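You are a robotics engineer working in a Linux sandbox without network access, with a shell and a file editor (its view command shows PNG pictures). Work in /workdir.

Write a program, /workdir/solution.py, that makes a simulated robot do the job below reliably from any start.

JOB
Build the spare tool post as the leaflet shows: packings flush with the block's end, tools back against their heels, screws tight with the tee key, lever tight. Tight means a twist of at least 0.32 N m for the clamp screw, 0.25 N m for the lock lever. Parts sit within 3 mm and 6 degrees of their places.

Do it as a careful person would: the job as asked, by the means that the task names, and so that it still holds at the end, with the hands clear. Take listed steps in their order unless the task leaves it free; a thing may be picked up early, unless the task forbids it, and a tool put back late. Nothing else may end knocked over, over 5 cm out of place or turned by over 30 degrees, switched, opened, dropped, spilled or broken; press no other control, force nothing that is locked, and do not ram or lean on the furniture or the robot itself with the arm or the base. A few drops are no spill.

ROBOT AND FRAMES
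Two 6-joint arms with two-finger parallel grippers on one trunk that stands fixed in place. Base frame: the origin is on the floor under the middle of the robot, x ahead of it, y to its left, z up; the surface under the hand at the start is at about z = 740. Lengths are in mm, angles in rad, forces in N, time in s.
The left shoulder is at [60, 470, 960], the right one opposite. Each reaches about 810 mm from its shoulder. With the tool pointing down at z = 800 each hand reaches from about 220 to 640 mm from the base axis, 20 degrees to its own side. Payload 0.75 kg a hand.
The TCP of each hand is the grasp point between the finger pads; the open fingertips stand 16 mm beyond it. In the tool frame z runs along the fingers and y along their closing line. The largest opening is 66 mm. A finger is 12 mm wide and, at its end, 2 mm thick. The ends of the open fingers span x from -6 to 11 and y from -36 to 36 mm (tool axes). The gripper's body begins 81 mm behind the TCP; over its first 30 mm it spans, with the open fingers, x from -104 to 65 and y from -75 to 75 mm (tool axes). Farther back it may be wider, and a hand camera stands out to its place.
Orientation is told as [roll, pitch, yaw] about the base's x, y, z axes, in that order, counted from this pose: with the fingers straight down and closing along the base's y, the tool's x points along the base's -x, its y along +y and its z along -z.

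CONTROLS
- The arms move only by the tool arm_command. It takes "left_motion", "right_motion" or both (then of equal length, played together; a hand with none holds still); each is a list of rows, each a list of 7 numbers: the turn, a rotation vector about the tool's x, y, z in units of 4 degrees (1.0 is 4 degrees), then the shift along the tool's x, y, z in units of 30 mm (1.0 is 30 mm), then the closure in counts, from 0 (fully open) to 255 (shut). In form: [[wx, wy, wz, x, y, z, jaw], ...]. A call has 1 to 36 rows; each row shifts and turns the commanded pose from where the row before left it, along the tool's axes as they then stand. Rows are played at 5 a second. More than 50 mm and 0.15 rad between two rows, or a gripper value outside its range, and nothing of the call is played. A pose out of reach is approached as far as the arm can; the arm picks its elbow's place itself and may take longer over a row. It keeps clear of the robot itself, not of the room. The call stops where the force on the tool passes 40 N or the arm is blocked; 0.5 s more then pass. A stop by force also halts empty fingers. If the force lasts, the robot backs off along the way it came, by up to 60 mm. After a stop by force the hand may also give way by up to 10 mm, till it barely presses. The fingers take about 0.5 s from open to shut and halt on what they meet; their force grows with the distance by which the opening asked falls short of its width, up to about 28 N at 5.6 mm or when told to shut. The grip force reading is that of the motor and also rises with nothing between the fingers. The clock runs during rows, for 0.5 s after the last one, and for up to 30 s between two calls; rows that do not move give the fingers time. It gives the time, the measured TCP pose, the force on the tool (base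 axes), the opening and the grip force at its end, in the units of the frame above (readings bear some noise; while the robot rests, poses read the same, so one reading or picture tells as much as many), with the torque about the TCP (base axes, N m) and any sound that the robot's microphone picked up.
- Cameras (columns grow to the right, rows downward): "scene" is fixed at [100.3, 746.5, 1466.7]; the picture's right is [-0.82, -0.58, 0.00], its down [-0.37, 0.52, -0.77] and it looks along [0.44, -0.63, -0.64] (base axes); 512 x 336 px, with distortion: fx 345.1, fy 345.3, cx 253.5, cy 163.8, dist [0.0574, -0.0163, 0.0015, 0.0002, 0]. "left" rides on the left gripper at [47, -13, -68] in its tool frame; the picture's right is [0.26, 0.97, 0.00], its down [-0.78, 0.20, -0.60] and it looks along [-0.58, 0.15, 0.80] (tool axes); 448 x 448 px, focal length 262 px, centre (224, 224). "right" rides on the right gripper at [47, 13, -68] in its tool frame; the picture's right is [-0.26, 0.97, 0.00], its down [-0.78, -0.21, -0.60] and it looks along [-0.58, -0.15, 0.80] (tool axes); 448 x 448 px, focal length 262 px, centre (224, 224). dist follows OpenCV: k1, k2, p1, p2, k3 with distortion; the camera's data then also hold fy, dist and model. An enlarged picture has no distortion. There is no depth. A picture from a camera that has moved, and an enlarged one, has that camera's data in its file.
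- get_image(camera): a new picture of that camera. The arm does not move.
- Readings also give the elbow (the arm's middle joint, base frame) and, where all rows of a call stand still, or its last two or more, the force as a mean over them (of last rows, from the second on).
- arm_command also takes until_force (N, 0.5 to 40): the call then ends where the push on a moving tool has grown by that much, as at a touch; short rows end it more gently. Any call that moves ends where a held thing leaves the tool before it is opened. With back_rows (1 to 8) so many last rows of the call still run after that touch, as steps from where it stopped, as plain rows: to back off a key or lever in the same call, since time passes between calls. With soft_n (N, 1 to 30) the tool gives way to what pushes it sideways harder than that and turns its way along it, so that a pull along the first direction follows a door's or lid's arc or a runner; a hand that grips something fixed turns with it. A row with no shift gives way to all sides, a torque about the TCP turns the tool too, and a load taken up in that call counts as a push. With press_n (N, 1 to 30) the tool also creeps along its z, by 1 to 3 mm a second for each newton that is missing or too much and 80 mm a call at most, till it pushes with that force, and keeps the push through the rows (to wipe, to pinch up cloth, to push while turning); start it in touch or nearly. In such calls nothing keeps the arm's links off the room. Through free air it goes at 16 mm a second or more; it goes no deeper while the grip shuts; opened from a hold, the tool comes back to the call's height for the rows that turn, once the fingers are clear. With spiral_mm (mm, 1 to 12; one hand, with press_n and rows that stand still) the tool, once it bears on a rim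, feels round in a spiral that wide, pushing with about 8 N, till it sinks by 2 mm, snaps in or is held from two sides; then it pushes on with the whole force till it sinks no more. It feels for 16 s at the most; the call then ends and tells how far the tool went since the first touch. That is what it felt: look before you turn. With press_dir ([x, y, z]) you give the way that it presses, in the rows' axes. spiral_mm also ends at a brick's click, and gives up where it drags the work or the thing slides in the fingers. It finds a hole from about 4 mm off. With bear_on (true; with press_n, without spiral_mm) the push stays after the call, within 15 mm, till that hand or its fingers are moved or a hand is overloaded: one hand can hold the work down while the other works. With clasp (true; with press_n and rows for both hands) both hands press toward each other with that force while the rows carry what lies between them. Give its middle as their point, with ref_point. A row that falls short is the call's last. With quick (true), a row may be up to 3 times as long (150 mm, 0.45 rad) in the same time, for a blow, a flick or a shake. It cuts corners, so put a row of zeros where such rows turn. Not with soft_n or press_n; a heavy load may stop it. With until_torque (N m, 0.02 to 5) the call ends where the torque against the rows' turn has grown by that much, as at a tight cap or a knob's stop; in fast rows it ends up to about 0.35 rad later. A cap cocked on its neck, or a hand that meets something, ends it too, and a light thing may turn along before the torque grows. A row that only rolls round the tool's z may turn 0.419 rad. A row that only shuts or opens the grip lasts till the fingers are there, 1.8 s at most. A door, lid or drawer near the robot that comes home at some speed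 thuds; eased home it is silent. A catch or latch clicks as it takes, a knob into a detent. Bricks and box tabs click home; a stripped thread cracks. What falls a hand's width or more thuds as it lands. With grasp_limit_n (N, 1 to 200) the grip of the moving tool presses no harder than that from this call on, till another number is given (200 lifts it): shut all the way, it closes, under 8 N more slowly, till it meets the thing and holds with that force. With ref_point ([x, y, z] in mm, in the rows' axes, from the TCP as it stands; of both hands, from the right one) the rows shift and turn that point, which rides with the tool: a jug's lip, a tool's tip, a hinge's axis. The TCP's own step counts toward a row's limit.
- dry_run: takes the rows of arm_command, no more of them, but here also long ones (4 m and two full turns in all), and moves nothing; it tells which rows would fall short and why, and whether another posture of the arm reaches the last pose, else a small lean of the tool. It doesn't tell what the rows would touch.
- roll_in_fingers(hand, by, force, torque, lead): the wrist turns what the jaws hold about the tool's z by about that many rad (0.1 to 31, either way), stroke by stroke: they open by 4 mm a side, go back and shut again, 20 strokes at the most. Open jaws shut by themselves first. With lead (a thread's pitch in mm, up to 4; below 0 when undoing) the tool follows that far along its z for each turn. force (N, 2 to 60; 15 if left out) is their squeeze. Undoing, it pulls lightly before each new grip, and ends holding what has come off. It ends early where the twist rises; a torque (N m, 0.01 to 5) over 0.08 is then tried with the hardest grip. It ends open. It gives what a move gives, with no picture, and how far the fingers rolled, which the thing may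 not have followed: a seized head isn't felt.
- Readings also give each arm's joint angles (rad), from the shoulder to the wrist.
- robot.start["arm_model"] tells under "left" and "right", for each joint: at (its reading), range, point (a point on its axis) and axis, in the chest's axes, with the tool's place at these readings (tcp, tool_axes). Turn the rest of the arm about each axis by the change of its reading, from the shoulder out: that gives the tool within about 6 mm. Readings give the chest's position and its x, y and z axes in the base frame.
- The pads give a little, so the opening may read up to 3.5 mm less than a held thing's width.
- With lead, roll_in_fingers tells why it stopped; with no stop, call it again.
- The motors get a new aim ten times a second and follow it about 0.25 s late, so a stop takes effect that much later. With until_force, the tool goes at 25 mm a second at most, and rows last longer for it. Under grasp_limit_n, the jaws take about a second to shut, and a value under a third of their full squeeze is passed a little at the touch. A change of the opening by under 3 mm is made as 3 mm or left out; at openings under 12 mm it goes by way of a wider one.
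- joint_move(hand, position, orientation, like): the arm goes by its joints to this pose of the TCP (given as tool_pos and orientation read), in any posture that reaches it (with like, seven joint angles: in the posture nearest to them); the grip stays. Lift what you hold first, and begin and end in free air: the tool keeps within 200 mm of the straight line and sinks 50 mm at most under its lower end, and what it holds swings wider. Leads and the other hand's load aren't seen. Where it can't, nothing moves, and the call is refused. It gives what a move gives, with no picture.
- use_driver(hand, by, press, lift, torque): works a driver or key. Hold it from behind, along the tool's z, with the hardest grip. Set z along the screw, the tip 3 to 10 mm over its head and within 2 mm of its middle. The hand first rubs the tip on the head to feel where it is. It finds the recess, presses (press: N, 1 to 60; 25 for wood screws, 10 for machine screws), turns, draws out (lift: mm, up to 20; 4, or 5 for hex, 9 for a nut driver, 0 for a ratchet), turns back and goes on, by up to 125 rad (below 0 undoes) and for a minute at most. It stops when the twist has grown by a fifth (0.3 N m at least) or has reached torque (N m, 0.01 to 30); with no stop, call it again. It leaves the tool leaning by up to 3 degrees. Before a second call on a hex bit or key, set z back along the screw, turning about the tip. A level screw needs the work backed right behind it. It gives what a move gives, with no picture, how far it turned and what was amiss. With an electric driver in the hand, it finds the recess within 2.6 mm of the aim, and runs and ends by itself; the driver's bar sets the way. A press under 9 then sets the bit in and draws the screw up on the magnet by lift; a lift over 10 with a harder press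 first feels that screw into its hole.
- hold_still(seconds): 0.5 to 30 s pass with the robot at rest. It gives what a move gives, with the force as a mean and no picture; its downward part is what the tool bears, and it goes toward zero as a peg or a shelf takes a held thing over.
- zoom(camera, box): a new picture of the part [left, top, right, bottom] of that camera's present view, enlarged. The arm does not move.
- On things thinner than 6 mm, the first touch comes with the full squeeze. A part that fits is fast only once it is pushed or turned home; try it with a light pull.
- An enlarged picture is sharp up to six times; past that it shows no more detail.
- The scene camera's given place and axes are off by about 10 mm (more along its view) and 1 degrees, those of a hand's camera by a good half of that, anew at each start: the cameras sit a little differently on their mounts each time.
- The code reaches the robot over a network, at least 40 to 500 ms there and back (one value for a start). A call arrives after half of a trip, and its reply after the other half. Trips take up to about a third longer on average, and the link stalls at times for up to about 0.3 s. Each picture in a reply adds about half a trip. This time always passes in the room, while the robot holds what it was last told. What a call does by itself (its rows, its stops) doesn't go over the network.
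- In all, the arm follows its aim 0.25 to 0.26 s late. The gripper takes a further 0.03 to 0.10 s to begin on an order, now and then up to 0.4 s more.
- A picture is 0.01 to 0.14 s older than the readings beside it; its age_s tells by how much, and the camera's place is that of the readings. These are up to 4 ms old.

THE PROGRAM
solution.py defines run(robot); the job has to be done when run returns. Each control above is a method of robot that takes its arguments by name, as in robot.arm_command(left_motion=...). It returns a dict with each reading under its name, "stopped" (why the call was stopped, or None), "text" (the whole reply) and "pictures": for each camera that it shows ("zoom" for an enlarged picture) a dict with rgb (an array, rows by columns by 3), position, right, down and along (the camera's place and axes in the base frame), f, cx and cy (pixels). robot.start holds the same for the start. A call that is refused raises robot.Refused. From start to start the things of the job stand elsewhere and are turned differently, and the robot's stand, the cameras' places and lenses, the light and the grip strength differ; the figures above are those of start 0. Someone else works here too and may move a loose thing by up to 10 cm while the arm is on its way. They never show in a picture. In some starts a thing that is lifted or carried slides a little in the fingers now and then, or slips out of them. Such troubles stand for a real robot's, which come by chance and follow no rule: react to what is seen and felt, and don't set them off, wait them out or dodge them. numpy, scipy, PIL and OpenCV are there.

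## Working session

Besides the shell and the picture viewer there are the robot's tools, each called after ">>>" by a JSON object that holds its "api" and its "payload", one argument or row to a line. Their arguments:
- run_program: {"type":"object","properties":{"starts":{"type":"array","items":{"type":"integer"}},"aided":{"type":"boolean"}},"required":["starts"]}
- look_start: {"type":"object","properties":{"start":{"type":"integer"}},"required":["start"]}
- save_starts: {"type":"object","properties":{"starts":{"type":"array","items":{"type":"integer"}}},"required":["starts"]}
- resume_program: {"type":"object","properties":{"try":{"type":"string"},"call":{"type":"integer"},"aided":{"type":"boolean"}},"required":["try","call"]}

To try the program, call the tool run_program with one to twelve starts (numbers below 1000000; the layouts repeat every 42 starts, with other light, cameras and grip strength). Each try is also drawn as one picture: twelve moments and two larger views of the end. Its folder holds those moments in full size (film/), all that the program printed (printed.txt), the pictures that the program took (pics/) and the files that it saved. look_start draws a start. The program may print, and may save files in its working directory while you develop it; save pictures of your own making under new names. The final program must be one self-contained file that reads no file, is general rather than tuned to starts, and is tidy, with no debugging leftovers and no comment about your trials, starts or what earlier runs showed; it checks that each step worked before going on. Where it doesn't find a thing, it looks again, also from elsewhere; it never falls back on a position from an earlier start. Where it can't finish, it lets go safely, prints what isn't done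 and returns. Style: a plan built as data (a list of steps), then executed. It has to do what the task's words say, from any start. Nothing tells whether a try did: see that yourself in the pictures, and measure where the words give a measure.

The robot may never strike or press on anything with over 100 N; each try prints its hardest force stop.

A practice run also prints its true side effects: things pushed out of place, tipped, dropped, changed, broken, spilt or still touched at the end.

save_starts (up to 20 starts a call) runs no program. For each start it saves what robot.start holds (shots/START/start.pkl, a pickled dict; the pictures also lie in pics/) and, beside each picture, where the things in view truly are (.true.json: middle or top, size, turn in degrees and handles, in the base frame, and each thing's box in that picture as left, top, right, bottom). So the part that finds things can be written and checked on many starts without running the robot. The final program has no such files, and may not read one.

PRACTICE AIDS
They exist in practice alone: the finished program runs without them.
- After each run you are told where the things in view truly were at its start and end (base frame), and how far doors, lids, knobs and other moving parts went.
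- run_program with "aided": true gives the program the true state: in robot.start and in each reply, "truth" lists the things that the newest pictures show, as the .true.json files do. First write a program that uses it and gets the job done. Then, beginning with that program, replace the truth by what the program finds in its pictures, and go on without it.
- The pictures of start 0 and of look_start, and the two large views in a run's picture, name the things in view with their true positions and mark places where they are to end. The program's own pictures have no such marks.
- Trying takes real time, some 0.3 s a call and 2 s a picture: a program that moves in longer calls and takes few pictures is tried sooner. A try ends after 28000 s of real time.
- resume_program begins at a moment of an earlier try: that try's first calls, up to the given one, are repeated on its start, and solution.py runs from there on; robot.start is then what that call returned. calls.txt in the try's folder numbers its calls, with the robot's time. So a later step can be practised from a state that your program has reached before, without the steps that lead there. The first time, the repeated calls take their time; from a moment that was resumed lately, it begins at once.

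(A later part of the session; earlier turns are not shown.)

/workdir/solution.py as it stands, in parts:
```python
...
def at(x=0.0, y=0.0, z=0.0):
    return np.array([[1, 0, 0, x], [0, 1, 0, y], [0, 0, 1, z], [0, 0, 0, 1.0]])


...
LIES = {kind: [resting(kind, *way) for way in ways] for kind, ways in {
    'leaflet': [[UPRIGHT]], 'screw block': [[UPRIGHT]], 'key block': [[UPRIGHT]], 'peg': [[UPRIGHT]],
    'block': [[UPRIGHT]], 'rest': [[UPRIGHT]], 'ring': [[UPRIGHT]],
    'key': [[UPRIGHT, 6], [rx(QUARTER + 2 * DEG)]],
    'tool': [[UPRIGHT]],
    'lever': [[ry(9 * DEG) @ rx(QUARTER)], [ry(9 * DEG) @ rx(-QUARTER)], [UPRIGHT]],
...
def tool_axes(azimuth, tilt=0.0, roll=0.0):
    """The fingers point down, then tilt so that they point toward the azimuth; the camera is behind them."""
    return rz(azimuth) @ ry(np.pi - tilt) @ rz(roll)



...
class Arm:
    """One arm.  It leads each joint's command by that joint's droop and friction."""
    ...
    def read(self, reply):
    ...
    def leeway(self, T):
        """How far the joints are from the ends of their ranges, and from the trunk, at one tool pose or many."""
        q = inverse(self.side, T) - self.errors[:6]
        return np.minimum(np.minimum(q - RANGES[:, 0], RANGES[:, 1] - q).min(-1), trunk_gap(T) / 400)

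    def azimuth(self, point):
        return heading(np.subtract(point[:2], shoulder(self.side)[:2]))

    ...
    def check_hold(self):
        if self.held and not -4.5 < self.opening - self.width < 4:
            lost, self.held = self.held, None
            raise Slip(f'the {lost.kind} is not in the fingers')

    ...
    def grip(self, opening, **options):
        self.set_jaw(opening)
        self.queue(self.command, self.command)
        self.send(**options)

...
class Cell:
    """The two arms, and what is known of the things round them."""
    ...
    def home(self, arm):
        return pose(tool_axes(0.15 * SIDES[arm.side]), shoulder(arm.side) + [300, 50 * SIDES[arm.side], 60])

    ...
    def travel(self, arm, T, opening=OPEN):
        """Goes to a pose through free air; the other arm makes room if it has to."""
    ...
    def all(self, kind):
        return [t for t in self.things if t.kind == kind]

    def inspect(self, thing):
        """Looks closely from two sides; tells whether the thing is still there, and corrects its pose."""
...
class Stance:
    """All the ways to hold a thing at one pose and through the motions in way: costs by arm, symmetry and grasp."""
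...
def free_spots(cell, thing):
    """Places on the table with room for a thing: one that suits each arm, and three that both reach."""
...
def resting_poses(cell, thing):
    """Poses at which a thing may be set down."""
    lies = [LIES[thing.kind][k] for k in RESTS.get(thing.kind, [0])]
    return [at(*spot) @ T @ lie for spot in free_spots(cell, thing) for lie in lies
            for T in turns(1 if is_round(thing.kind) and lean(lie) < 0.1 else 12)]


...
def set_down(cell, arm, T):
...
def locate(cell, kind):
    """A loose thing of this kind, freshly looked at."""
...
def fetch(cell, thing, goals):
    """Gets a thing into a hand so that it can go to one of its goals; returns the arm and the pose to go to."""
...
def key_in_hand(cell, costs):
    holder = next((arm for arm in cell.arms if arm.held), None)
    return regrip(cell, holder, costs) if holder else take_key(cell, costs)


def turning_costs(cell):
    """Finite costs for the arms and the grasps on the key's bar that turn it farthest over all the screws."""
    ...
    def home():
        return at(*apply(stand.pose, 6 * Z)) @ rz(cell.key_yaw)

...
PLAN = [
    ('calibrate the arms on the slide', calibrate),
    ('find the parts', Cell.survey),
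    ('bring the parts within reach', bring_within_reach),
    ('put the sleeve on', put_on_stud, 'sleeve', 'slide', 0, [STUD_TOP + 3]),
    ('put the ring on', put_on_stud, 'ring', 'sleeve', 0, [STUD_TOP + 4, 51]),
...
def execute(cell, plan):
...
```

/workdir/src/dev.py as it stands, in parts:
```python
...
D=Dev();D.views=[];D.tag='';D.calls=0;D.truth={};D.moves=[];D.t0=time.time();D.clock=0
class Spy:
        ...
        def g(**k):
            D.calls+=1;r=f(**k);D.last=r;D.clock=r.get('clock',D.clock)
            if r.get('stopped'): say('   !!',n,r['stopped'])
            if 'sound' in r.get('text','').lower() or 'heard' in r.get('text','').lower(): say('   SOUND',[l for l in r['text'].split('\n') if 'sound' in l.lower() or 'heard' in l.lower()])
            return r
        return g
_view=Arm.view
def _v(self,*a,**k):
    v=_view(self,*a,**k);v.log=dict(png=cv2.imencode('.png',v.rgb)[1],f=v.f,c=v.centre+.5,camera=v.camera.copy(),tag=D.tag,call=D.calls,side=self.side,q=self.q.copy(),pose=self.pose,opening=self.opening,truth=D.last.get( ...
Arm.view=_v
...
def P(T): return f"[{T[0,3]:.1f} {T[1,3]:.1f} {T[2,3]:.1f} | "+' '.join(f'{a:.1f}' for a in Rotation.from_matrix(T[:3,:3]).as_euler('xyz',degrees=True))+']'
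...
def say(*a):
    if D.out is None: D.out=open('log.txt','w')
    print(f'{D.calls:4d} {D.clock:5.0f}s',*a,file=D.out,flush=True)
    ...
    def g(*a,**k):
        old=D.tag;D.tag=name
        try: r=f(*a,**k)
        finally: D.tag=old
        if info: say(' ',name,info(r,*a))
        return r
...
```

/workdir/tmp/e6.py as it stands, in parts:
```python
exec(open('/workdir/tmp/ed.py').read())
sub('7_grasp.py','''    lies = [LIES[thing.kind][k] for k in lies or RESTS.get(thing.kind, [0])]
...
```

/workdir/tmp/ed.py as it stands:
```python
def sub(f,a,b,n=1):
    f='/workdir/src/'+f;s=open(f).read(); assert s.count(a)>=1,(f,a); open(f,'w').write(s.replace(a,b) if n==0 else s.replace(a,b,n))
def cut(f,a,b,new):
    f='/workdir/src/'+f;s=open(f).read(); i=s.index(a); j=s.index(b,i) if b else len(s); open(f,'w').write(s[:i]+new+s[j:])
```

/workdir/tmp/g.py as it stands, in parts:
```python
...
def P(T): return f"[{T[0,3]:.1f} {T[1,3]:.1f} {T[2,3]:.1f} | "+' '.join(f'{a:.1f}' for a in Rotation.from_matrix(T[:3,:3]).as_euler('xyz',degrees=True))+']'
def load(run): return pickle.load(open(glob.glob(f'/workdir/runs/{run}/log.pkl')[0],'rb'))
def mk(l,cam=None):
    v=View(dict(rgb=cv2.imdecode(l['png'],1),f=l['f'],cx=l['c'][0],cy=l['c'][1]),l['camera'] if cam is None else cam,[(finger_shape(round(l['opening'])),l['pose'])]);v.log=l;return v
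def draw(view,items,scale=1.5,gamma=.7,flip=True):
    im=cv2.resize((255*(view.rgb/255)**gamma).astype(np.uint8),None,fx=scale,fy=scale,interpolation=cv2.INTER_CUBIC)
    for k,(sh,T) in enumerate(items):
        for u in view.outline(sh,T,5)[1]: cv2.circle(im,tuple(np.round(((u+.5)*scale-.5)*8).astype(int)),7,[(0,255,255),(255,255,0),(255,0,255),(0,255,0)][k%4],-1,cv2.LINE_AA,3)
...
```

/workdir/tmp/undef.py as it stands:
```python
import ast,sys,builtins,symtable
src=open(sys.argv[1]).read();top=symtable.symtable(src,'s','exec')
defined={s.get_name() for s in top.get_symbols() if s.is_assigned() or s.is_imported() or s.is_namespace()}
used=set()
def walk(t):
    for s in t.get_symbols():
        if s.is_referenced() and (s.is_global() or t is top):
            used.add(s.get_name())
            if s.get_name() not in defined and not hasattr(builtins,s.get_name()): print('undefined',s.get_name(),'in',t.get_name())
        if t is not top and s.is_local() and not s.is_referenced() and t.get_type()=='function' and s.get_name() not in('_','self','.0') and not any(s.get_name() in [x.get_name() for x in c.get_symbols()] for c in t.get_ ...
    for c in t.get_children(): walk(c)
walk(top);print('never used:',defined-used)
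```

```bash
cd /workdir && grep -l "getcwd\|environ\|argv" exp/*.py | head; grep -h "getcwd" exp/*.py | head -3; ls runs/061_start53 | head -50 | tr '\n' ' '; du -sh runs; df -h /workdir | tail -1; free -m; cat tmp/s.py | head -20; cat L; head -c 600 runs/061_start53/printed.txt
```

```text
calls.txt film film.png log.pkl log.txt moves.pkl pics printed.txt solution.py state_0.pkl state_1.pkl state_10.pkl state_11.pkl state_12.pkl state_13.pkl state_14.pkl state_15.pkl state_16.pkl state_17.pkl state_18.pkl state_19.pkl state_2.pkl state_20.pkl state_21.pkl state_22.pkl state_23.pkl state_24.pkl state_25.pkl state_26.pkl state_27.pkl state_28.pkl state_29.pkl state_3.pkl state_30.pkl state_4.pkl state_5.pkl state_6.pkl state_7.pkl state_8.pkl state_9.pkl 2.7G	runs
/dev/vda        252G  4.2G   77G   6% /
               total        used        free      shared  buff/cache   available
Mem:            3984         363        3310          13         540        3621
Swap:              0           0           0
# usage: s.py run tag|calls... : montage of views with their last fits per kind
exec(open('/workdir/tmp/g.py').read())
import os
run=sys.argv[1];L=load(run if 'start' in run else run+'*');sel=[]
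for a in sys.argv[2:]:
    if a.isdigit(): sel+=[l for l in L if l['call']==int(a)]
    elif '-' in a and a[0].isdigit(): x,y=map(int,a.split('-'));sel+=[l for l in L if x<=l['call']<=y]
    else: sel+=[l for l in L if l['tag']==a]
ims=[];sc=float(os.environ.get('S',1))
for l in sel:
    last={}
    for f in l['fits']: last[f[0]]=f
    v=mk(l);items=[(SHAPES[k],v.camera@inv(f[5])@f[1]) for k,f in last.items() if k]
    ims.append(draw(v,[] if os.environ.get('N') else items,sc,float(os.environ.get('GM',.7))))
mont(ims,min(len(ims),int(os.environ.get('C',3))),'tmp/m.png',[f"{l['call']} {l['side']} {l['tag']}" for l in sel])
#!/bin/bash
# L runprefix [from_call [to_call]]
d=$(ls -d /workdir/runs/* | tail -1); [ -n "$1" ] && d=$(ls -d /workdir/runs/$1 /workdir/runs/$1_* 2>/dev/null | tail -1); echo $d
python - "$d/log.txt" "${2:-0}" "${3:-999999}" <<'PY'
import sys,re,os
a,b=int(sys.argv[2]),int(sys.argv[3]);n=0;tb=[]
for l in open(sys.argv[1]):
    l=re.sub(r'np.float64\(([-0-9.e]*)\)',r'\1',l.rstrip());m=re.match(r'\s*(\d+)\s+\d+s',l)
    if m: n=int(m[1])
    if not a<=n<=b: continue
    if not m:
        f=re.search(r'line \d+, in (\S+)',l)
        if f and f[1] not in('g','_f','attempt'): tb.append(f[1])
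        if re.match(r'\S*(Trouble|Stop|Slip|Error|Refused)\S*:',l): print('   TB',','.join(tb),l.replace('<run_path>.','')[:110]);tb=[]
        continue
    if ' gauge [[' in l and not os.environ.get('A') or '== kept' in l or 'TROUBLE Traceback' in l: continue
    l=re.sub(r'\s+',' ',l).replace('[ ','[').replace(' ]',']').replace('; the commanded pose is now the measured one','').replace(' (the readings are from after the stop)','')
    print(l[:int(os.environ.get('W',170))])
PY
the packing is not where it was
the screw is not seen in the fingers
The tool post is built.
```

```bash
cd /workdir && cat > tmp/e7.py <<'E'
exec(open('/workdir/tmp/ed.py').read())
sub('dev.py',"v.log=dict(png=cv2.imencode('.png',v.rgb)[1],","v.log=dict(at=spool(cv2.imencode('.png',v.rgb)[1]),")
sub('dev.py',"_view=Arm.view","""def spool(b):
    with open('views.bin','ab') as f: k=f.tell();f.write(b.tobytes())
    return k,len(b)
_view=Arm.view""")
E
python tmp/e7.py
python - <<'E'
s=open('/workdir/tmp/g.py').read()
s=s.replace("""def load(run): return pickle.load(open(glob.glob(f'/workdir/runs/{run}/log.pkl')[0],'rb'))""","""def load(run):
    f=glob.glob(f'/workdir/runs/{run}/log.pkl')[0];L=pickle.load(open(f,'rb'))
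    if L and 'at' in L[0]:
        b=np.memmap(f.replace('log.pkl','views.bin'),np.uint8,'r')
        for l in L: l['png']=b[l['at'][0]:sum(l['at'])]
    return L""")
open('/workdir/tmp/g.py','w').write(s)
E
cat > exp/drop.py <<'E'
def fumble(c,arm):
    th=arm.held;spot=free_spots(c,th)[c.arms.index(arm)];T=arm.pose;rng=np.random.default_rng(int(T[0,3]*10))
    for _ in range(200):
        U=at(*spot+[0,0,rng.uniform(60,110)+60*(th.kind=='key')])@tool_axes(arm.azimuth(spot),rng.uniform(0,.6),rng.uniform(-1.5,1.5))
        if arm.leeway(U)>.1: break
    c.travel(arm,U);say('   DROP',th.kind,P(U));arm.grip(th.kind=='lever' and 50 or 40);arm.grip(0);arm.check_hold()
def once(name):
    first=name not in D.__dict__;D.__dict__[name]=1;return first
def key_round(c):
    arm=key_in_hand(c,turning_costs(c));c.travel(arm,c.home(arm))
def key_drop(c):
    arm=key_in_hand(c,turning_costs(c))
    if once('kd'): fumble(c,arm)
    c.travel(arm,c.home(arm))
def part_drop(c,kind):
    if kind in c.fallen: c.things=[t for t in c.things if t.kind!=kind or not t.mounted or t is getattr(D,'other',None)]
    th=locate(c,kind)
    if once(kind):
        for t in c.all(kind):
            if t is not th: t.mounted=True;D.other=t
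    lie=LIES[kind][2 if kind=='lever' else 0]
    arm,T=fetch(c,th,lambda t:[Stance(c,t,T) for T in resting_poses(c,t,[lie])[::3]])
    if once(kind+'d'): fumble(c,arm)
    set_down(c,arm,T);c.inspect(arm.held or c.all(kind)[0] if False else th)
def experiment(robot):
    c=Cell(robot);PLAN[2:]=[('key round',key_round),('stow',stow_key),('key drop',key_drop),('stow 2',stow_key),('tool drop',part_drop,'tool'),('packing drop',part_drop,'packing'),('clear',clear_hands)]
    execute(c,PLAN[:2])
    for k in (2,4): execute(c,PLAN[k:k+2])
    for k in (6,7,8): execute(c,PLAN[k:k+1])
E
sed -i 's/;c.inspect(arm.held or c.all(kind)\[0\] if False else th)/;c.inspect(locate(c,kind))/; /if kind in c.fallen: c.things=/d' exp/drop.py
./build.sh exp/drop.py; python tmp/undef.py solution.py
```

```text
2607 solution.py
unused T in swept
unused z in genexpr
unused u in paints
unused v in paints
unused points in best_shift
unused shape in shows_colours
unused T in shows_colours
unused colours in shows_colours
unused corners in both_fingers
unused opening in both_fingers
unused skin in is_taken
unused middle in confirm
unused T in rolled_to_nose
unused views in turned_to_hole
unused step in line
unused turn in line
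unused robot in __init__
unused but in standing
unused rise in free_way
unused floor in free_way
unused errors in residuals
unused slide in residuals
unused centre in calibrate
unused swing in calibrate
unused tilt in calibrate
unused roll in calibrate
unused distance in calibrate
unused kind in all
unused height in flipped
unused short in push_flush
unused tilt in push_flush
unused z in plan_strokes
unused azimuths in crank
unused as_held in lay_down
unused ix in state_of
unused c in lambda
unused r in lambda
unused c in lambda
unused a in lambda
unused r in lambda
unused c in lambda
unused a in lambda
unused t in lambda
unused b in lambda
unused c in shots
unused pt in shots
unused r in shots
unused name in tr
unused near in tr
unused r in tr
unused near in ktr
unused n in parts
never used: {'tighten', 'resume', 'shots', 'seen', 'run', 'os', 'sys', 'put_in_screw'}
```

>>> {"api": "run_program", "payload": {
  "starts": [84,85,86,87,89,91,94,95,96,100],
  "aided": true
}}

```text
start 84: the program ran to its end; ended at 972 s after 542 calls; force stops 0; side effects: none; picture: runs/062_start84/film.png
truly, at the start (base frame, mm): bronze pivot sleeve middle [442.0, 23.0, 764.0], turned 88.0 degrees; seating ring middle [723.0, 318.0, 744.0], turned 32.0 degrees; slotted tool block middle [529.0, 233.0, 761.0], turned 90.0 degrees; heeled packing middle [431.0, 447.0, 748.0], turned -113.0 degrees; green lathe tool middle [679.0, 426.0, 746.0], turned -100.0 degrees; heeled packing middle [402.0, 303.0, 748.0], turned 177.0 degrees; green lathe tool middle [540.0, 388.0, 746.0], turned -107.0 degrees; tall post collar middle [542.0, -383.0, 754.0], turned 34.0 degrees; brass thrust washer middle [659.0, -107.0, 762.0], turned -126.0 degrees; clamp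 screw middle [412.0, -49.0, 745.0], turned -64.0 degrees; clamp screw middle [546.0, -171.0, 745.0], turned -115.0 degrees; clamp screw middle [367.0, -268.0, 745.0], turned 87.0 degrees; clamp screw middle [370.0, -354.0, 745.0], turned 96.0 degrees; lock lever middle [650.0, -264.0, 751.0], turned -16.0 degrees; screw block middle [450.0, -280.0, 751.0], turned -90.0 degrees; packing rest middle [450.0, 360.0, 747.0], turned -90.0 degrees
truly, at the end (base frame, mm): bronze pivot sleeve middle [442.0, 23.0, 764.0], turned 88.0 degrees; seating ring middle [723.0, 318.0, 744.0], turned 32.0 degrees; slotted tool block middle [529.0, 233.0, 761.0], turned 90.0 degrees; heeled packing middle [431.0, 447.0, 748.0], turned -113.0 degrees; green lathe tool middle [679.0, 426.0, 746.0], turned -100.0 degrees; heeled packing middle [518.0, 530.0, 746.0], turned -92.0 degrees; green lathe tool middle [583.0, 464.0, 746.0], turned -98.0 degrees; tall post collar middle [542.0, -383.0, 754.0], turned 34.0 degrees; brass thrust washer middle [659.0, -107.0, 762.0], turned -126.0 degrees; clamp screw middle [412.0, -49.0, 745.0], turned -64.0 degrees; clamp screw middle [546.0, -171.0, 745.0], turned -115.0 degrees; clamp screw middle [370.0, -354.0, 745.0], turned 96.0 degrees; lock lever middle [650.0, -264.0, 751.0], turned -16.0 degrees; red tee key middle [691.0, -362.0, 799.0], turned -65.0 degrees; key block middle [691.0, -361.0, 757.0], turned -66.0 degrees; screw block middle [450.0, -280.0, 751.0], turned -90.0 degrees
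ne: stow
the right arm has no free way
the right arm has no free way
the right arm has no free way
the right arm has no free way
the right arm has no free way
the right arm has no free way
the right arm has no free way
the right arm has no free way
the right arm has no free way
the right arm has no free way
the right arm has no free way
the right arm has no free way
the right arm has no free way
the right arm has no free way
the right arm has no free way
the right arm has no free way
the right arm has no free way
the right arm has no free way
the right arm has no free way
the right arm has no free way
Not done: key drop; stow 2
the tool is not in the fingers
the right arm has no free way
the right arm has no free way
the right arm has no free way
the right arm has no free way
the right arm has no free way
the right arm has no free way
the right arm has no free way
the right arm has no free way
the right arm has no free way
the right arm has no free way
the right arm has no free way
the right arm has no free way
the right arm has no free way
the right arm has no free way
the right arm has no free way
the right arm has no free way
the right arm has no free way
the right arm has no free way
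the right arm has no free way
Not done: tool drop
the packing is not in the fingers
the right arm has no free way
the right arm has no free way
the right arm has no free way
the right arm has no free way
the right arm has no free way
the right arm has no free way
the right arm has no free way
the right arm has no free way
the right arm has no free way
the right arm has no free way
the right arm has no free way
the right arm has no free way
the right arm has no free way
the right arm has no free way
the right arm has no free way
the right arm has no free way
the right arm has no free way
the right arm has no free way
the right arm has no free way
Not done: packing drop
the right arm has no free way
the right arm has no free way
the right arm has no free way
the right arm has no free way
the right arm has no free way
the right arm has no free way
the right arm has no free way
the right arm has no free way
the right arm has no free way
the right arm has no free way
the right arm has no free way
the right arm has no free way
the right arm has no free way
the right arm has no free way
the right arm has no free way
the right arm has no free way
the right arm has no free way
the right arm has no free way
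the right arm has no free way
the right arm has no free way
Not done: clear

start 85: the program ran to its end; ended at 2669 s after 1070 calls; force stops 0; side effects: none; picture: runs/062_start85/film.png
truly, at the start (base frame, mm): bronze pivot sleeve middle [318.0, 27.0, 764.0], turned 170.0 degrees; seating ring middle [374.0, -84.0, 744.0], turned 79.0 degrees; slotted tool block middle [363.0, 148.0, 761.0], turned 24.0 degrees; heeled packing middle [420.0, 425.0, 748.0], turned 73.0 degrees; green lathe tool middle [731.0, 282.0, 746.0], turned -29.0 degrees; heeled packing middle [339.0, 325.0, 748.0], turned 136.0 degrees; green lathe tool middle [503.0, 311.0, 746.0], turned -60.0 degrees; tall post collar middle [328.0, -252.0, 754.0], turned 21.0 degrees; brass thrust washer middle [373.0, -180.0, 762.0], turned -55.0 degrees; clamp screw middle [504.0, -311.0, 745.0], turned -159.0 degrees; clamp screw middle [460.0, -343.0, 745.0], turned -81.0 degrees; clamp screw middle [345.0, -382.0, 745.0], turned 144.0 degrees; clamp screw middle [413.0, -492.0, 745.0], turned -95.0 degrees; lock lever middle [601.0, -270.0, 751.0], turned 164.0 degrees; washer peg middle [373.0, -180.0, 752.0], turned -55.0 degrees; screw block middle [400.0, -330.0, 751.0], turned -90.0 degrees
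truly, at the end (base frame, mm): bronze pivot sleeve middle [318.0, 27.0, 764.0], turned 170.0 degrees; seating ring middle [374.0, -84.0, 744.0], turned 79.0 degrees; slotted tool block middle [363.0, 148.0, 761.0], turned 24.0 degrees; heeled packing middle [409.0, 454.0, 748.0], turned 90.0 degrees; green lathe tool middle [791.0, 204.0, 746.0], turned -138.0 degrees; heeled packing middle [339.0, 325.0, 748.0], turned 136.0 degrees; green lathe tool middle [503.0, 311.0, 746.0], turned -60.0 degrees; tall post collar middle [328.0, -253.0, 754.0], turned 21.0 degrees; brass thrust washer middle [373.0, -180.0, 762.0], turned -55.0 degrees; clamp screw middle [504.0, -311.0, 745.0], turned -159.0 degrees; clamp screw middle [460.0, -343.0, 745.0], turned -81.0 degrees; clamp screw middle [345.0, -382.0, 745.0], turned 144.0 degrees; clamp screw middle [413.0, -492.0, 745.0], turned -95.0 degrees; lock lever middle [601.0, -270.0, 751.0], turned 164.0 degrees; screw block middle [400.0, -330.0, 751.0], turned -90.0 degrees; packing rest middle [400.0, 310.0, 747.0], turned -90.0 degrees
The tool post is built.
no key block is found
no key block is found
no key block is found
the key is not in the fingers
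Not done: stow
no key is found
no key is found
no key is found
no key is found
Not done: key drop; stow 2
the tool is not in the fingers
there is no way to take the tool to its place
there is no way to take the tool to its place
there is no way to take the tool to its place
Not done: tool drop
the packing is not in the fingers
The tool post is built.
The tool post is built.

start 86: the program ran to its end; ended at 3292 s after 1257 calls; force stops 0; side effects: none; picture: runs/062_start86/film.png
truly, at the start (base frame, mm): bronze pivot sleeve middle [280.0, 77.0, 764.0], turned -25.0 degrees; seating ring middle [418.0, 291.0, 744.0], turned 42.0 degrees; slotted tool block middle [311.0, 159.0, 761.0], turned -125.0 degrees; heeled packing middle [313.0, 408.0, 758.0], turned -132.0 degrees; green lathe tool middle [499.0, 500.0, 746.0], turned 163.0 degrees; heeled packing middle [270.0, 300.0, 748.0], turned 148.0 degrees; green lathe tool middle [510.0, 351.0, 746.0], turned 136.0 degrees; tall post collar middle [451.0, 201.0, 754.0], turned -41.0 degrees; brass thrust washer middle [383.0, -95.0, 762.0], turned -57.0 degrees; clamp screw middle [312.0, -7.0, 745.0], turned 110.0 degrees; clamp screw middle [288.0, -202.0, 745.0], turned 133.0 degrees; clamp screw middle [269.0, -139.0, 745.0], turned 43.0 degrees; lock lever middle [555.0, -114.0, 751.0], turned -61.0 degrees; washer peg middle [383.0, -95.0, 752.0], turned -57.0 degrees; screw block middle [350.0, -230.0, 751.0], turned -90.0 degrees; packing rest middle [303.0, 427.0, 747.0], turned -59.0 degrees
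truly, at the end (base frame, mm): bronze pivot sleeve middle [280.0, 77.0, 764.0], turned -25.0 degrees; seating ring middle [418.0, 291.0, 744.0], turned 42.0 degrees; slotted tool block middle [311.0, 159.0, 761.0], turned -125.0 degrees; heeled packing middle [527.0, 355.0, 748.0], turned -90.0 degrees; green lathe tool middle [499.0, 500.0, 746.0], turned 163.0 degrees; heeled packing middle [270.0, 300.0, 748.0], turned 148.0 degrees; green lathe tool middle [396.0, 554.0, 746.0], turned -180.0 degrees; tall post collar middle [451.0, 201.0, 754.0], turned -41.0 degrees; brass thrust washer middle [383.0, -95.0, 762.0], turned -57.0 degrees; clamp screw middle [312.0, -7.0, 745.0], turned 110.0 degrees; clamp screw middle [433.0, -240.0, 745.0], turned -59.0 degrees; clamp screw middle [269.0, -139.0, 745.0], turned 43.0 degrees; lock lever middle [555.0, -114.0, 751.0], turned -61.0 degrees; packing rest middle [303.0, 427.0, 747.0], turned -59.0 degrees; red tee key middle [212.0, -411.0, 747.0], turned 114.0 degrees; screw block middle [350.0, -230.0, 751.0], turned -90.0 degrees
The tool post is built.
the hands cannot pass the key
the hands cannot pass the key
the hands cannot pass the key
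the hands cannot pass the key
no key block is found
no key block is found
no key block is found
Not done: key round; stow
no key is found
no key is found
no key is found
no key is found
Not done: key drop; stow 2
the tool is not in the fingers
the tool is not in the fingers
solution.py:2543: UserWarning: Gimbal lock detected. Setting third angle to zero since it is not possible to uniquely determine all angles.
  if info: say(' ',name,info(r,*a))
The tool post is built.
the packing is not in the fingers
The tool post is built.
The tool post is built.

start 87: the program ran to its end; ended at 2095 s after 861 calls; force stops 0; side effects: none; picture: runs/062_start87/film.png
truly, at the start (base frame, mm): bronze pivot sleeve middle [526.0, 402.0, 764.0], turned -176.0 degrees; seating ring middle [406.0, 340.0, 744.0], turned -102.0 degrees; slotted tool block middle [500.0, 279.0, 761.0], turned 165.0 degrees; heeled packing middle [424.0, 574.0, 748.0], turned -17.0 degrees; green lathe tool middle [601.0, 488.0, 746.0], turned 94.0 degrees; heeled packing middle [427.0, 461.0, 761.0], turned -58.0 degrees; green lathe tool middle [622.0, 432.0, 746.0], turned -110.0 degrees; tall post collar middle [363.0, 90.0, 754.0], turned 147.0 degrees; brass thrust washer middle [508.0, -73.0, 762.0], turned -66.0 degrees; clamp screw middle [443.0, -57.0, 745.0], turned 9.0 degrees; clamp screw middle [322.0, -161.0, 745.0], turned -92.0 degrees; clamp screw middle [332.0, -103.0, 745.0], turned -50.0 degrees; clamp screw middle [376.0, -313.0, 745.0], turned -149.0 degrees; lock lever middle [616.0, -155.0, 751.0], turned 10.0 degrees; screw block middle [400.0, -180.0, 751.0], turned -90.0 degrees; washer peg middle [508.0, -73.0, 752.0], turned -66.0 degrees
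truly, at the end (base frame, mm): bronze pivot sleeve middle [526.0, 402.0, 764.0], turned -176.0 degrees; seating ring middle [406.0, 340.0, 744.0], turned -102.0 degrees; slotted tool block middle [500.0, 279.0, 761.0], turned 165.0 degrees; heeled packing middle [424.0, 574.0, 748.0], turned -17.0 degrees; green lathe tool middle [601.0, 488.0, 746.0], turned 94.0 degrees; heeled packing middle [553.0, 606.0, 748.0], turned 0.0 degrees; green lathe tool middle [376.0, 180.0, 746.0], turned -179.0 degrees; tall post collar middle [363.0, 90.0, 754.0], turned 147.0 degrees; brass thrust washer middle [508.0, -73.0, 762.0], turned -66.0 degrees; clamp screw middle [443.0, -57.0, 745.0], turned 9.0 degrees; clamp screw middle [322.0, -161.0, 745.0], turned -92.0 degrees; clamp screw middle [376.0, -313.0, 745.0], turned -149.0 degrees; lock lever middle [616.0, -155.0, 751.0], turned 10.0 degrees; packing rest middle [454.0, 506.0, 747.0], turned -89.0 degrees; screw block middle [400.0, -180.0, 751.0], turned -90.0 degrees; red tee key middle [510.0, 669.0, 747.0], turned 0.0 degrees
The tool post is built.
the right arm has no free way
the right arm has no free way
The tool post is built.
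the key is not in the fingers
no key is found
no key is found
no key is found
Not done: key drop; stow 2
the tool is not in the fingers
the tool is not in the fingers
The tool post is built.
the packing is not in the fingers
The tool post is built.
The tool post is built.

start 89: the program ran to its end; ended at 3788 s after 1522 calls; force stops 0; side effects: tp key on the floor; picture: runs/062_start89/film.png
truly, at the start (base frame, mm): bronze pivot sleeve middle [536.0, 247.0, 764.0], turned -28.0 degrees; seating ring middle [429.0, 171.0, 744.0], turned -32.0 degrees; slotted tool block middle [538.0, 152.0, 761.0], turned -48.0 degrees; heeled packing middle [316.0, 380.0, 748.0], turned 26.0 degrees; green lathe tool middle [515.0, 449.0, 746.0], turned -137.0 degrees; heeled packing middle [425.0, 167.0, 756.0], turned -152.0 degrees; green lathe tool middle [677.0, 281.0, 746.0], turned -56.0 degrees; tall post collar middle [566.0, -243.0, 754.0], turned -49.0 degrees; brass thrust washer middle [466.0, -204.0, 762.0], turned -90.0 degrees; clamp screw middle [347.0, -240.0, 745.0], turned -112.0 degrees; clamp screw middle [527.0, -194.0, 745.0], turned -159.0 degrees; clamp screw middle [295.0, -315.0, 745.0], turned -156.0 degrees; clamp screw middle [329.0, -375.0, 745.0], turned -166.0 degrees; lock lever middle [493.0, -381.0, 751.0], turned -70.0 degrees; washer peg middle [466.0, -204.0, 752.0], turned -90.0 degrees; screw block middle [400.0, -330.0, 751.0], turned -90.0 degrees
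truly, at the end (base frame, mm): bronze pivot sleeve middle [536.0, 247.0, 764.0], turned -28.0 degrees; seating ring middle [429.0, 171.0, 744.0], turned -32.0 degrees; slotted tool block middle [538.0, 152.0, 761.0], turned -48.0 degrees; green lathe tool middle [515.0, 449.0, 746.0], turned -137.0 degrees; heeled packing middle [389.0, 457.0, 748.0], turned -91.0 degrees; green lathe tool middle [344.0, 3.0, 746.0], turned -1.0 degrees; tall post collar middle [566.0, -243.0, 754.0], turned -49.0 degrees; brass thrust washer middle [466.0, -204.0, 762.0], turned -90.0 degrees; clamp screw middle [347.0, -240.0, 745.0], turned -112.0 degrees; clamp screw middle [527.0, -194.0, 745.0], turned -159.0 degrees; clamp screw middle [295.0, -315.0, 745.0], turned -156.0 degrees; clamp screw middle [329.0, -375.0, 745.0], turned -166.0 degrees; lock lever middle [493.0, -381.0, 751.0], turned -70.0 degrees; screw block middle [400.0, -330.0, 751.0], turned -90.0 degrees; washer peg middle [466.0, -204.0, 752.0], turned -90.0 degrees; key block middle [618.0, -411.0, 757.0], turned -112.0 degrees
The tool post is built.
no key block is found
no key block is found
no key block is found
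no key block is found
no key block is found
no key block is found
no key block is found
Not done: stow
no key is found
no key is found
no key is found
no key is found
Not done: key drop; stow 2
the tool is not in the fingers
solution.py:2543: UserWarning: Gimbal lock detected. Setting third angle to zero since it is not possible to uniquely determine all angles.
  if info: say(' ',name,info(r,*a))
The tool post is built.
the packing is not in the fingers
The tool post is built.
The tool post is built.

start 91: the program ran to its end; ended at 3121 s after 1344 calls; force stops 0; side effects: tp key on the floor; picture: runs/062_start91/film.png
truly, at the start (base frame, mm): bronze pivot sleeve middle [593.0, -220.0, 764.0], turned -105.0 degrees; seating ring middle [526.0, 167.0, 744.0], turned -57.0 degrees; slotted tool block middle [407.0, 139.0, 761.0], turned 87.0 degrees; heeled packing middle [452.0, 349.0, 748.0], turned 98.0 degrees; green lathe tool middle [658.0, 256.0, 746.0], turned 159.0 degrees; heeled packing middle [461.0, 255.0, 759.0], turned 42.0 degrees; green lathe tool middle [552.0, 327.0, 746.0], turned 4.0 degrees; tall post collar middle [476.0, -392.0, 754.0], turned 105.0 degrees; brass thrust washer middle [493.0, -314.0, 762.0], turned -60.0 degrees; clamp screw middle [326.0, -281.0, 745.0], turned 135.0 degrees; clamp screw middle [327.0, -215.0, 745.0], turned 168.0 degrees; clamp screw middle [399.0, -257.0, 745.0], turned -71.0 degrees; clamp screw middle [327.0, -457.0, 745.0], turned -63.0 degrees; lock lever middle [590.0, -333.0, 762.0], turned -118.0 degrees; screw block middle [400.0, -380.0, 751.0], turned -90.0 degrees; washer peg middle [493.0, -314.0, 752.0], turned -60.0 degrees
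truly, at the end (base frame, mm): bronze pivot sleeve middle [593.0, -220.0, 764.0], turned -105.0 degrees; seating ring middle [526.0, 167.0, 744.0], turned -57.0 degrees; slotted tool block middle [407.0, 139.0, 761.0], turned 87.0 degrees; heeled packing middle [356.0, 270.0, 748.0], turned -179.0 degrees; tall post collar middle [476.0, -392.0, 754.0], turned 105.0 degrees; brass thrust washer middle [493.0, -314.0, 762.0], turned -60.0 degrees; clamp screw middle [326.0, -281.0, 745.0], turned 135.0 degrees; clamp screw middle [327.0, -215.0, 745.0], turned 168.0 degrees; clamp screw middle [399.0, -257.0, 745.0], turned -71.0 degrees; clamp screw middle [327.0, -457.0, 745.0], turned -63.0 degrees; lock lever middle [590.0, -333.0, 762.0], turned -118.0 degrees; screw block middle [400.0, -380.0, 751.0], turned -90.0 degrees; washer peg middle [493.0, -314.0, 752.0], turned -60.0 degrees; key block middle [597.0, -438.0, 757.0], turned -65.0 degrees
The tool post is built.
no key block is found
no key block is found
no key block is found
no key block is found
no key block is found
no key block is found
no key block is found
Not done: stow
no key is found
no key is found
no key is found
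no key is found
Not done: key drop; stow 2
the tool is not in the fingers
solution.py:2543: UserWarning: Gimbal lock detected. Setting third angle to zero since it is not possible to uniquely determine all angles.
  if info: say(' ',name,info(r,*a))
The tool post is built.
the packing is not in the fingers
The tool post is built.
The tool post is built.

start 94: the program ran to its end; ended at 1198 s after 468 calls; force stops 0; side effects: none; picture: runs/062_start94/film.png
truly, at the start (base frame, mm): bronze pivot sleeve middle [333.0, -15.0, 764.0], turned -115.0 degrees; seating ring middle [590.0, 133.0, 744.0], turned 29.0 degrees; slotted tool block middle [469.0, 221.0, 761.0], turned 24.0 degrees; heeled packing middle [281.0, 448.0, 748.0], turned 68.0 degrees; green lathe tool middle [478.0, 519.0, 746.0], turned 7.0 degrees; heeled packing middle [371.0, 395.0, 758.0], turned 107.0 degrees; green lathe tool middle [327.0, 238.0, 746.0], turned 98.0 degrees; tall post collar middle [595.0, 13.0, 754.0], turned -141.0 degrees; brass thrust washer middle [559.0, -164.0, 762.0], turned -61.0 degrees; clamp screw middle [356.0, -126.0, 745.0], turned -107.0 degrees; clamp screw middle [393.0, -179.0, 745.0], turned 176.0 degrees; clamp screw middle [475.0, -201.0, 745.0], turned -119.0 degrees; clamp screw middle [416.0, -309.0, 745.0], turned -149.0 degrees; lock lever middle [693.0, -170.0, 751.0], turned -102.0 degrees; screw block middle [350.0, -280.0, 751.0], turned -90.0 degrees; red tee key middle [537.0, -321.0, 799.0], turned -109.0 degrees
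truly, at the end (base frame, mm): bronze pivot sleeve middle [333.0, -15.0, 764.0], turned -115.0 degrees; seating ring middle [590.0, 133.0, 744.0], turned 29.0 degrees; slotted tool block middle [469.0, 221.0, 761.0], turned 24.0 degrees; heeled packing middle [326.0, 209.0, 748.0], turned -90.0 degrees; green lathe tool middle [478.0, 519.0, 746.0], turned 7.0 degrees; heeled packing middle [371.0, 395.0, 758.0], turned 107.0 degrees; green lathe tool middle [564.0, 327.0, 746.0], turned 0.0 degrees; tall post collar middle [595.0, 13.0, 754.0], turned -141.0 degrees; brass thrust washer middle [559.0, -164.0, 762.0], turned -61.0 degrees; clamp screw middle [356.0, -126.0, 745.0], turned -107.0 degrees; clamp screw middle [393.0, -179.0, 745.0], turned 176.0 degrees; clamp screw middle [475.0, -201.0, 745.0], turned -119.0 degrees; clamp screw middle [416.0, -309.0, 745.0], turned -149.0 degrees; lock lever middle [693.0, -170.0, 751.0], turned -102.0 degrees; packing rest middle [331.0, 386.0, 747.0], turned -71.0 degrees; red tee key middle [424.0, 389.0, 747.0], turned -7.0 degrees
The tool post is built.
The tool post is built.
the key is not in the fingers
no hand can get at the key
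no hand can get at the key
no hand can get at the key
Not done: key drop; stow 2
the tool is not in the fingers
solution.py:2543: UserWarning: Gimbal lock detected. Setting third angle to zero since it is not possible to uniquely determine all angles.
  if info: say(' ',name,info(r,*a))
The tool post is built.
the packing is not in the fingers
The tool post is built.
The tool post is built.

start 95: the program ran to its end; ended at 1281 s after 548 calls; force stops 0; side effects: none; picture: runs/062_start95/film.png
truly, at the start (base frame, mm): bronze pivot sleeve middle [366.0, 102.0, 764.0], turned 80.0 degrees; seating ring middle [229.0, 233.0, 744.0], turned 55.0 degrees; slotted tool block middle [453.0, 166.0, 761.0], turned -178.0 degrees; heeled packing middle [236.0, 391.0, 748.0], turned 167.0 degrees; green lathe tool middle [343.0, 497.0, 746.0], turned -58.0 degrees; heeled packing middle [310.0, 252.0, 748.0], turned 169.0 degrees; green lathe tool middle [587.0, 338.0, 746.0], turned -72.0 degrees; tall post collar middle [306.0, 128.0, 754.0], turned -59.0 degrees; brass thrust washer middle [311.0, -124.0, 762.0], turned -116.0 degrees; clamp screw middle [363.0, -353.0, 745.0], turned -124.0 degrees; lock lever middle [536.0, -223.0, 751.0], turned -161.0 degrees; washer peg middle [311.0, -124.0, 752.0], turned -116.0 degrees; screw block middle [300.0, -280.0, 751.0], turned -90.0 degrees; packing rest middle [300.0, 360.0, 747.0], turned -90.0 degrees; key block middle [527.0, -367.0, 757.0], turned -57.0 degrees
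truly, at the end (base frame, mm): bronze pivot sleeve middle [366.0, 102.0, 764.0], turned 80.0 degrees; slotted tool block middle [453.0, 166.0, 761.0], turned -178.0 degrees; heeled packing middle [236.0, 391.0, 748.0], turned 167.0 degrees; green lathe tool middle [343.0, 497.0, 746.0], turned -58.0 degrees; heeled packing middle [353.0, 237.0, 748.0], turned 180.0 degrees; green lathe tool middle [441.0, 423.0, 746.0], turned 1.0 degrees; tall post collar middle [306.0, 128.0, 754.0], turned -59.0 degrees; brass thrust washer middle [311.0, -124.0, 762.0], turned -116.0 degrees; clamp screw middle [363.0, -353.0, 745.0], turned -124.0 degrees; lock lever middle [536.0, -223.0, 751.0], turned -161.0 degrees; red tee key middle [345.0, -470.0, 747.0], turned 115.0 degrees; packing rest middle [300.0, 360.0, 747.0], turned -90.0 degrees; screw block middle [300.0, -280.0, 751.0], turned -90.0 degrees; key block middle [526.0, -367.0, 757.0], turned -57.0 degrees; washer peg middle [311.0, -124.0, 752.0], turned -116.0 degrees
The tool post is built.
no key block is found
the key is not in the fingers
no hand can get at the key
no hand can get at the key
Not done: stow
no hand can get at the key
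no hand can get at the key
no hand can get at the key
no hand can get at the key
Not done: key drop; stow 2
the tool is not in the fingers
solution.py:2543: UserWarning: Gimbal lock detected. Setting third angle to zero since it is not possible to uniquely determine all angles.
  if info: say(' ',name,info(r,*a))
The tool post is built.
the packing is not in the fingers
The tool post is built.
The tool post is built.

start 96: the program ran to its end; ended at 1662 s after 691 calls; force stops 0; side effects: none; picture: runs/062_start96/film.png
truly, at the start (base frame, mm): bronze pivot sleeve middle [438.0, 110.0, 764.0], turned 110.0 degrees; seating ring middle [648.0, 205.0, 744.0], turned -173.0 degrees; slotted tool block middle [545.0, 233.0, 761.0], turned -3.0 degrees; heeled packing middle [444.0, 473.0, 748.0], turned -1.0 degrees; green lathe tool middle [723.0, 390.0, 746.0], turned -48.0 degrees; heeled packing middle [469.0, 307.0, 762.0], turned -80.0 degrees; green lathe tool middle [613.0, 361.0, 746.0], turned -92.0 degrees; tall post collar middle [435.0, -99.0, 754.0], turned 117.0 degrees; brass thrust washer middle [569.0, -197.0, 762.0], turned -87.0 degrees; clamp screw middle [367.0, -125.0, 745.0], turned -100.0 degrees; clamp screw middle [393.0, -199.0, 745.0], turned -3.0 degrees; clamp screw middle [369.0, -293.0, 745.0], turned -103.0 degrees; clamp screw middle [460.0, -427.0, 745.0], turned -130.0 degrees; lock lever middle [667.0, -215.0, 751.0], turned 121.0 degrees; packing rest middle [465.0, 332.0, 747.0], turned -80.0 degrees; screw block middle [450.0, -280.0, 751.0], turned -90.0 degrees
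truly, at the end (base frame, mm): bronze pivot sleeve middle [438.0, 110.0, 764.0], turned 110.0 degrees; seating ring middle [648.0, 205.0, 744.0], turned -173.0 degrees; slotted tool block middle [545.0, 233.0, 761.0], turned -3.0 degrees; heeled packing middle [444.0, 473.0, 748.0], turned -1.0 degrees; green lathe tool middle [723.0, 390.0, 746.0], turned -48.0 degrees; heeled packing middle [552.0, 456.0, 748.0], turned -90.0 degrees; green lathe tool middle [418.0, 203.0, 746.0], turned 0.0 degrees; tall post collar middle [435.0, -99.0, 754.0], turned 117.0 degrees; brass thrust washer middle [569.0, -197.0, 762.0], turned -87.0 degrees; clamp screw middle [393.0, -199.0, 745.0], turned -3.0 degrees; clamp screw middle [369.0, -293.0, 745.0], turned -103.0 degrees; clamp screw middle [460.0, -427.0, 745.0], turned -130.0 degrees; lock lever middle [667.0, -215.0, 751.0], turned 121.0 degrees; packing rest middle [465.0, 332.0, 747.0], turned -80.0 degrees; screw block middle [450.0, -280.0, 751.0], turned -90.0 degrees; key block middle [530.0, -333.0, 757.0], turned -105.0 degrees
The tool post is built.
The tool post is built.
the key is not in the fingers
no key is found
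no key is found
no key is found
Not done: key drop; stow 2
the tool is not in the fingers
the tool is not in the fingers
solution.py:2543: UserWarning: Gimbal lock detected. Setting third angle to zero since it is not possible to uniquely determine all angles.
  if info: say(' ',name,info(r,*a))
The tool post is built.
the packing is not in the fingers
the packing is not in the fingers
The tool post is built.
The tool post is built.

start 100: the program ran to its end; ended at 1013 s after 405 calls; force stops 0; side effects: none; picture: runs/062_start100/film.png
truly, at the start (base frame, mm): bronze pivot sleeve middle [480.0, 186.0, 764.0], turned -124.0 degrees; seating ring middle [547.0, 130.0, 744.0], turned 70.0 degrees; slotted tool block middle [294.0, 182.0, 761.0], turned -154.0 degrees; heeled packing middle [258.0, 378.0, 758.0], turned -59.0 degrees; green lathe tool middle [513.0, 551.0, 746.0], turned -75.0 degrees; heeled packing middle [223.0, 292.0, 751.0], turned 106.0 degrees; green lathe tool middle [476.0, 329.0, 746.0], turned 114.0 degrees; tall post collar middle [519.0, -298.0, 754.0], turned -149.0 degrees; brass thrust washer middle [401.0, -154.0, 762.0], turned -103.0 degrees; clamp screw middle [296.0, -79.0, 745.0], turned 108.0 degrees; clamp screw middle [288.0, -217.0, 745.0], turned 74.0 degrees; clamp screw middle [327.0, -236.0, 761.0], turned -84.0 degrees; clamp screw middle [304.0, -369.0, 745.0], turned -123.0 degrees; lock lever middle [611.0, -201.0, 751.0], turned 163.0 degrees; washer peg middle [401.0, -154.0, 752.0], turned -103.0 degrees; screw block middle [325.0, -214.0, 751.0], turned -84.0 degrees
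truly, at the end (base frame, mm): bronze pivot sleeve middle [480.0, 186.0, 764.0], turned -124.0 degrees; seating ring middle [547.0, 130.0, 744.0], turned 70.0 degrees; slotted tool block middle [294.0, 182.0, 761.0], turned -154.0 degrees; heeled packing middle [421.0, 443.0, 748.0], turned -90.0 degrees; green lathe tool middle [513.0, 551.0, 746.0], turned -75.0 degrees; heeled packing middle [223.0, 292.0, 751.0], turned 106.0 degrees; green lathe tool middle [413.0, 286.0, 746.0], turned 1.0 degrees; tall post collar middle [519.0, -298.0, 754.0], turned -149.0 degrees; brass thrust washer middle [401.0, -154.0, 762.0], turned -103.0 degrees; clamp screw middle [296.0, -79.0, 745.0], turned 108.0 degrees; clamp screw middle [288.0, -217.0, 745.0], turned 74.0 degrees; clamp screw middle [327.0, -236.0, 761.0], turned -84.0 degrees; clamp screw middle [304.0, -369.0, 745.0], turned -123.0 degrees; lock lever middle [611.0, -201.0, 751.0], turned 163.0 degrees; red tee key middle [400.0, -363.0, 799.0], turned -89.0 degrees; key block middle [400.0, -362.0, 757.0], turned -88.0 degrees
The tool post is built.
the hands cannot pass the key
the hands cannot pass the key
the hands cannot pass the key
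the hands cannot pass the key
Not done: key round; stow
the hands cannot pass the key
the hands cannot pass the key
the hands cannot pass the key
the hands cannot pass the key
Not done: key drop; stow 2
the tool is not where it was
the tool is not in the fingers
solution.py:2543: UserWarning: Gimbal lock detected. Setting third angle to zero since it is not possible to uniquely determine all angles.
  if info: say(' ',name,info(r,*a))
The tool post is built.
the packing is not in the fingers
The tool post is built.
The tool post is built.
```

```bash
cd /workdir; W=190 ./L 062_start84 80 300 | grep -v "^[0-9 ]*s look" | uniq | head -50; W=190 ./L 062_start95 70 260 | uniq | head -60
```

```text
/workdir/runs/062_start84
 86 207s take key right skew 0 moved (rot [0.1 -0.16 1.62] mm [-1.63 1.03 -0.87]) opening 4.8 of 6 tilt 69 score 0.67
 97 242s ##### stow
 101 253s inspect key block True [686.6 -359.9 739.3 | 0.0 0.2 -155.4] (rot [-0.18 -0.13 89.82] mm [0.2 0.23 -0.83])
 115 296s stand [686.5 -359.2 739.0 | -0.2 0.3 -155.1] [684.8 -359.6 739.3 | 0.0 0.2 -155.4] [607.8 -373.1 792.9 | -0.0 0.1 116.3] block[529, 233, 761]y90t0 e key[611, -374, 847]y-65t0
 119 304s (rot [-0.05 0.19 -0.34] mm [-0.84 -0.44 10.07]) block[529, 233, 761]y90t0 e key[689, -361, 837]y-66t0
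 126 318s peck [0. 0. 0.] [-0.03 -0.48 1.77] (rot [0.04 -0.26 -0.11] mm [1.2 -0.02 -9.81])
 127 320s down (rot [-0.19 -0.23 -0.02] mm [0.48 -0.55 0.05])
   TB stow_key,_i,inspect,look_from_above,travel Trouble: the right arm has no free way
   TB recover,travel Trouble: the right arm has no free way
   TB stow_key,locate,is_there,_i,inspect,look_from_above,travel Trouble: the right arm has no free way
   TB recover,travel Trouble: the right arm has no free way
   TB stow_key,locate,is_there,_i,inspect,look_from_above,travel Trouble: the right arm has no free way
   TB recover,travel Trouble: the right arm has no free way
   TB stow_key,locate,is_there,_i,inspect,look_from_above,travel Trouble: the right arm has no free way
   TB recover,travel Trouble: the right arm has no free way
 177 390s ##### key drop
 177 390s spans [80. 35.]
   TB key_drop,key_in_hand,take_key,locate,is_there,_i,inspect,look_from_above,travel Trouble: the right arm has no free way
   TB recover,travel Trouble: the right arm has no free way
 189 407s spans [80. 35.]
   TB key_drop,key_in_hand,take_key,locate,is_there,_i,inspect,look_from_above,travel Trouble: the right arm has no free way
   TB recover,travel Trouble: the right arm has no free way
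 201 423s spans [80. 35.]
   TB key_drop,key_in_hand,take_key,locate,is_there,_i,inspect,look_from_above,travel Trouble: the right arm has no free way
   TB recover,travel Trouble: the right arm has no free way
 213 439s spans [80. 35.]
   TB key_drop,key_in_hand,take_key,locate,is_there,_i,inspect,look_from_above,travel Trouble: the right arm has no free way
   TB recover,travel Trouble: the right arm has no free way
 225 456s ##### tool drop
 229 463s inspect tool True [534.8 389.1 740.2 | -0.7 0.2 -16.6] (rot [-0.53 0.38 0.12] mm [0.27 -0.18 0.3])
 238 480s take tool left skew 0 moved (rot [-0.21 -0.03 -0.] mm [0.86 0.09 -1.56]) opening 11.2 of 12 tilt 15 score 0.76
 239 484s DROP tool [547.5 516.8 800.5 | -171.1 13.3 -140.1]
   TB part_drop,fumble,check_hold Slip: the tool is not in the fingers
   TB recover,travel Trouble: the right arm has no free way
 265 526s inspect tool False [535.7 389.1 738.6 | -0.9 0.1 -16.6] (rot [0. 0. 0.] mm [0. 0. 0.])
   TB part_drop,locate,survey,look_from_above,travel Trouble: the right arm has no free way
   TB recover,travel Trouble: the right arm has no free way
/workdir/runs/062_start95
 74 148s ##### key round
 74 148s spans [114.59 110.]
 78 179s look key 1.34 [525.7 -366.1 745.1 | -1.3 -0.4 123.1]
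 78 179s inspect key True [525.7 -366.1 745.1 | -1.3 -0.4 123.1] (rot [-1.76 -1.84 179.98] mm [1.2 1.52 -0.49])
 86 198s take key right skew 0 moved (rot [-0.56 0.94 -0.32] mm [-2.32 -0.42 0.2]) opening 12.9 of 14 tilt 44 score 0.68
 87 202s ##### stow
 87 202s inspect key block False [522.7 -367.9 740.4 | 0.0 -0.1 -57.2] (rot [0. 0. 0.] mm [0. 0. 0.])
 121 286s look screw 0.44 [180.6 -236.5 743.6 | 0.0 83.0 -109.8]
 121 286s inspect screw False [233.0 -246.4 743.8 | 0.0 83.1 -157.9] (rot [0. 0. 0.] mm [0. 0. 0.])
 126 302s look screw 0.44 [167.1 577.2 746.1 | -0.0 0.3 0.0]
 126 302s inspect screw False [187.7 605.4 746.2 | 0.0 0.0 -0.0] (rot [0. 0. 0.] mm [0. 0. 0.])
 131 324s look screw 0.81 [201.6 -252.3 744.1 | 0.5 82.0 12.1]
 135 332s look screw 1.11 [201.9 -251.5 743.4 | 0.5 81.2 10.8]
 139 342s look screw 1.45 [202.0 -251.3 743.7 | 0.6 81.1 11.9]
 139 342s inspect screw True [202.0 -251.3 743.7 | 0.6 81.1 11.9] (rot [-7.92 80.89 9.4] mm [-7.64 17.4 -2.35])
 139 342s inspect key block False [522.3 -367.8 740.8 | -0.0 0.1 -57.0] (rot [0. 0. 0.] mm [0. 0. 0.])
 169 396s inspect key block False [523.0 -368.6 739.9 | 0.1 0.0 -146.2] (rot [0. 0. 0.] mm [0. 0. 0.])
 204 496s look lever 1.07 [549.2 -197.2 756.5 | -90.5 8.8 -161.3]
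 208 505s look lever 1.06 [549.5 -197.5 756.2 | -90.9 8.7 -161.7]
 212 514s look lever 1.11 [550.5 -198.1 755.6 | -90.7 8.7 -160.8]
 212 514s inspect lever True [550.5 -198.1 755.6 | -90.7 8.7 -160.8] (rot [0.58 0.39 1.11] mm [0.58 -2.09 1.26])
 212 514s inspect key block False [522.8 -367.5 741.1 | -0.0 -0.1 122.7] (rot [0. 0. 0.] mm [0. 0. 0.])
   TB stow_key,locate Trouble: no key block is found
 214 537s inspect key block False [522.8 -367.5 741.1 | -0.0 -0.1 122.7] (rot [0. 0. 0.] mm [0. 0. 0.])
 244 585s inspect key block False [522.4 -367.8 740.8 | -0.0 -0.1 123.1] (rot [0. 0. 0.] mm [0. 0. 0.])
```

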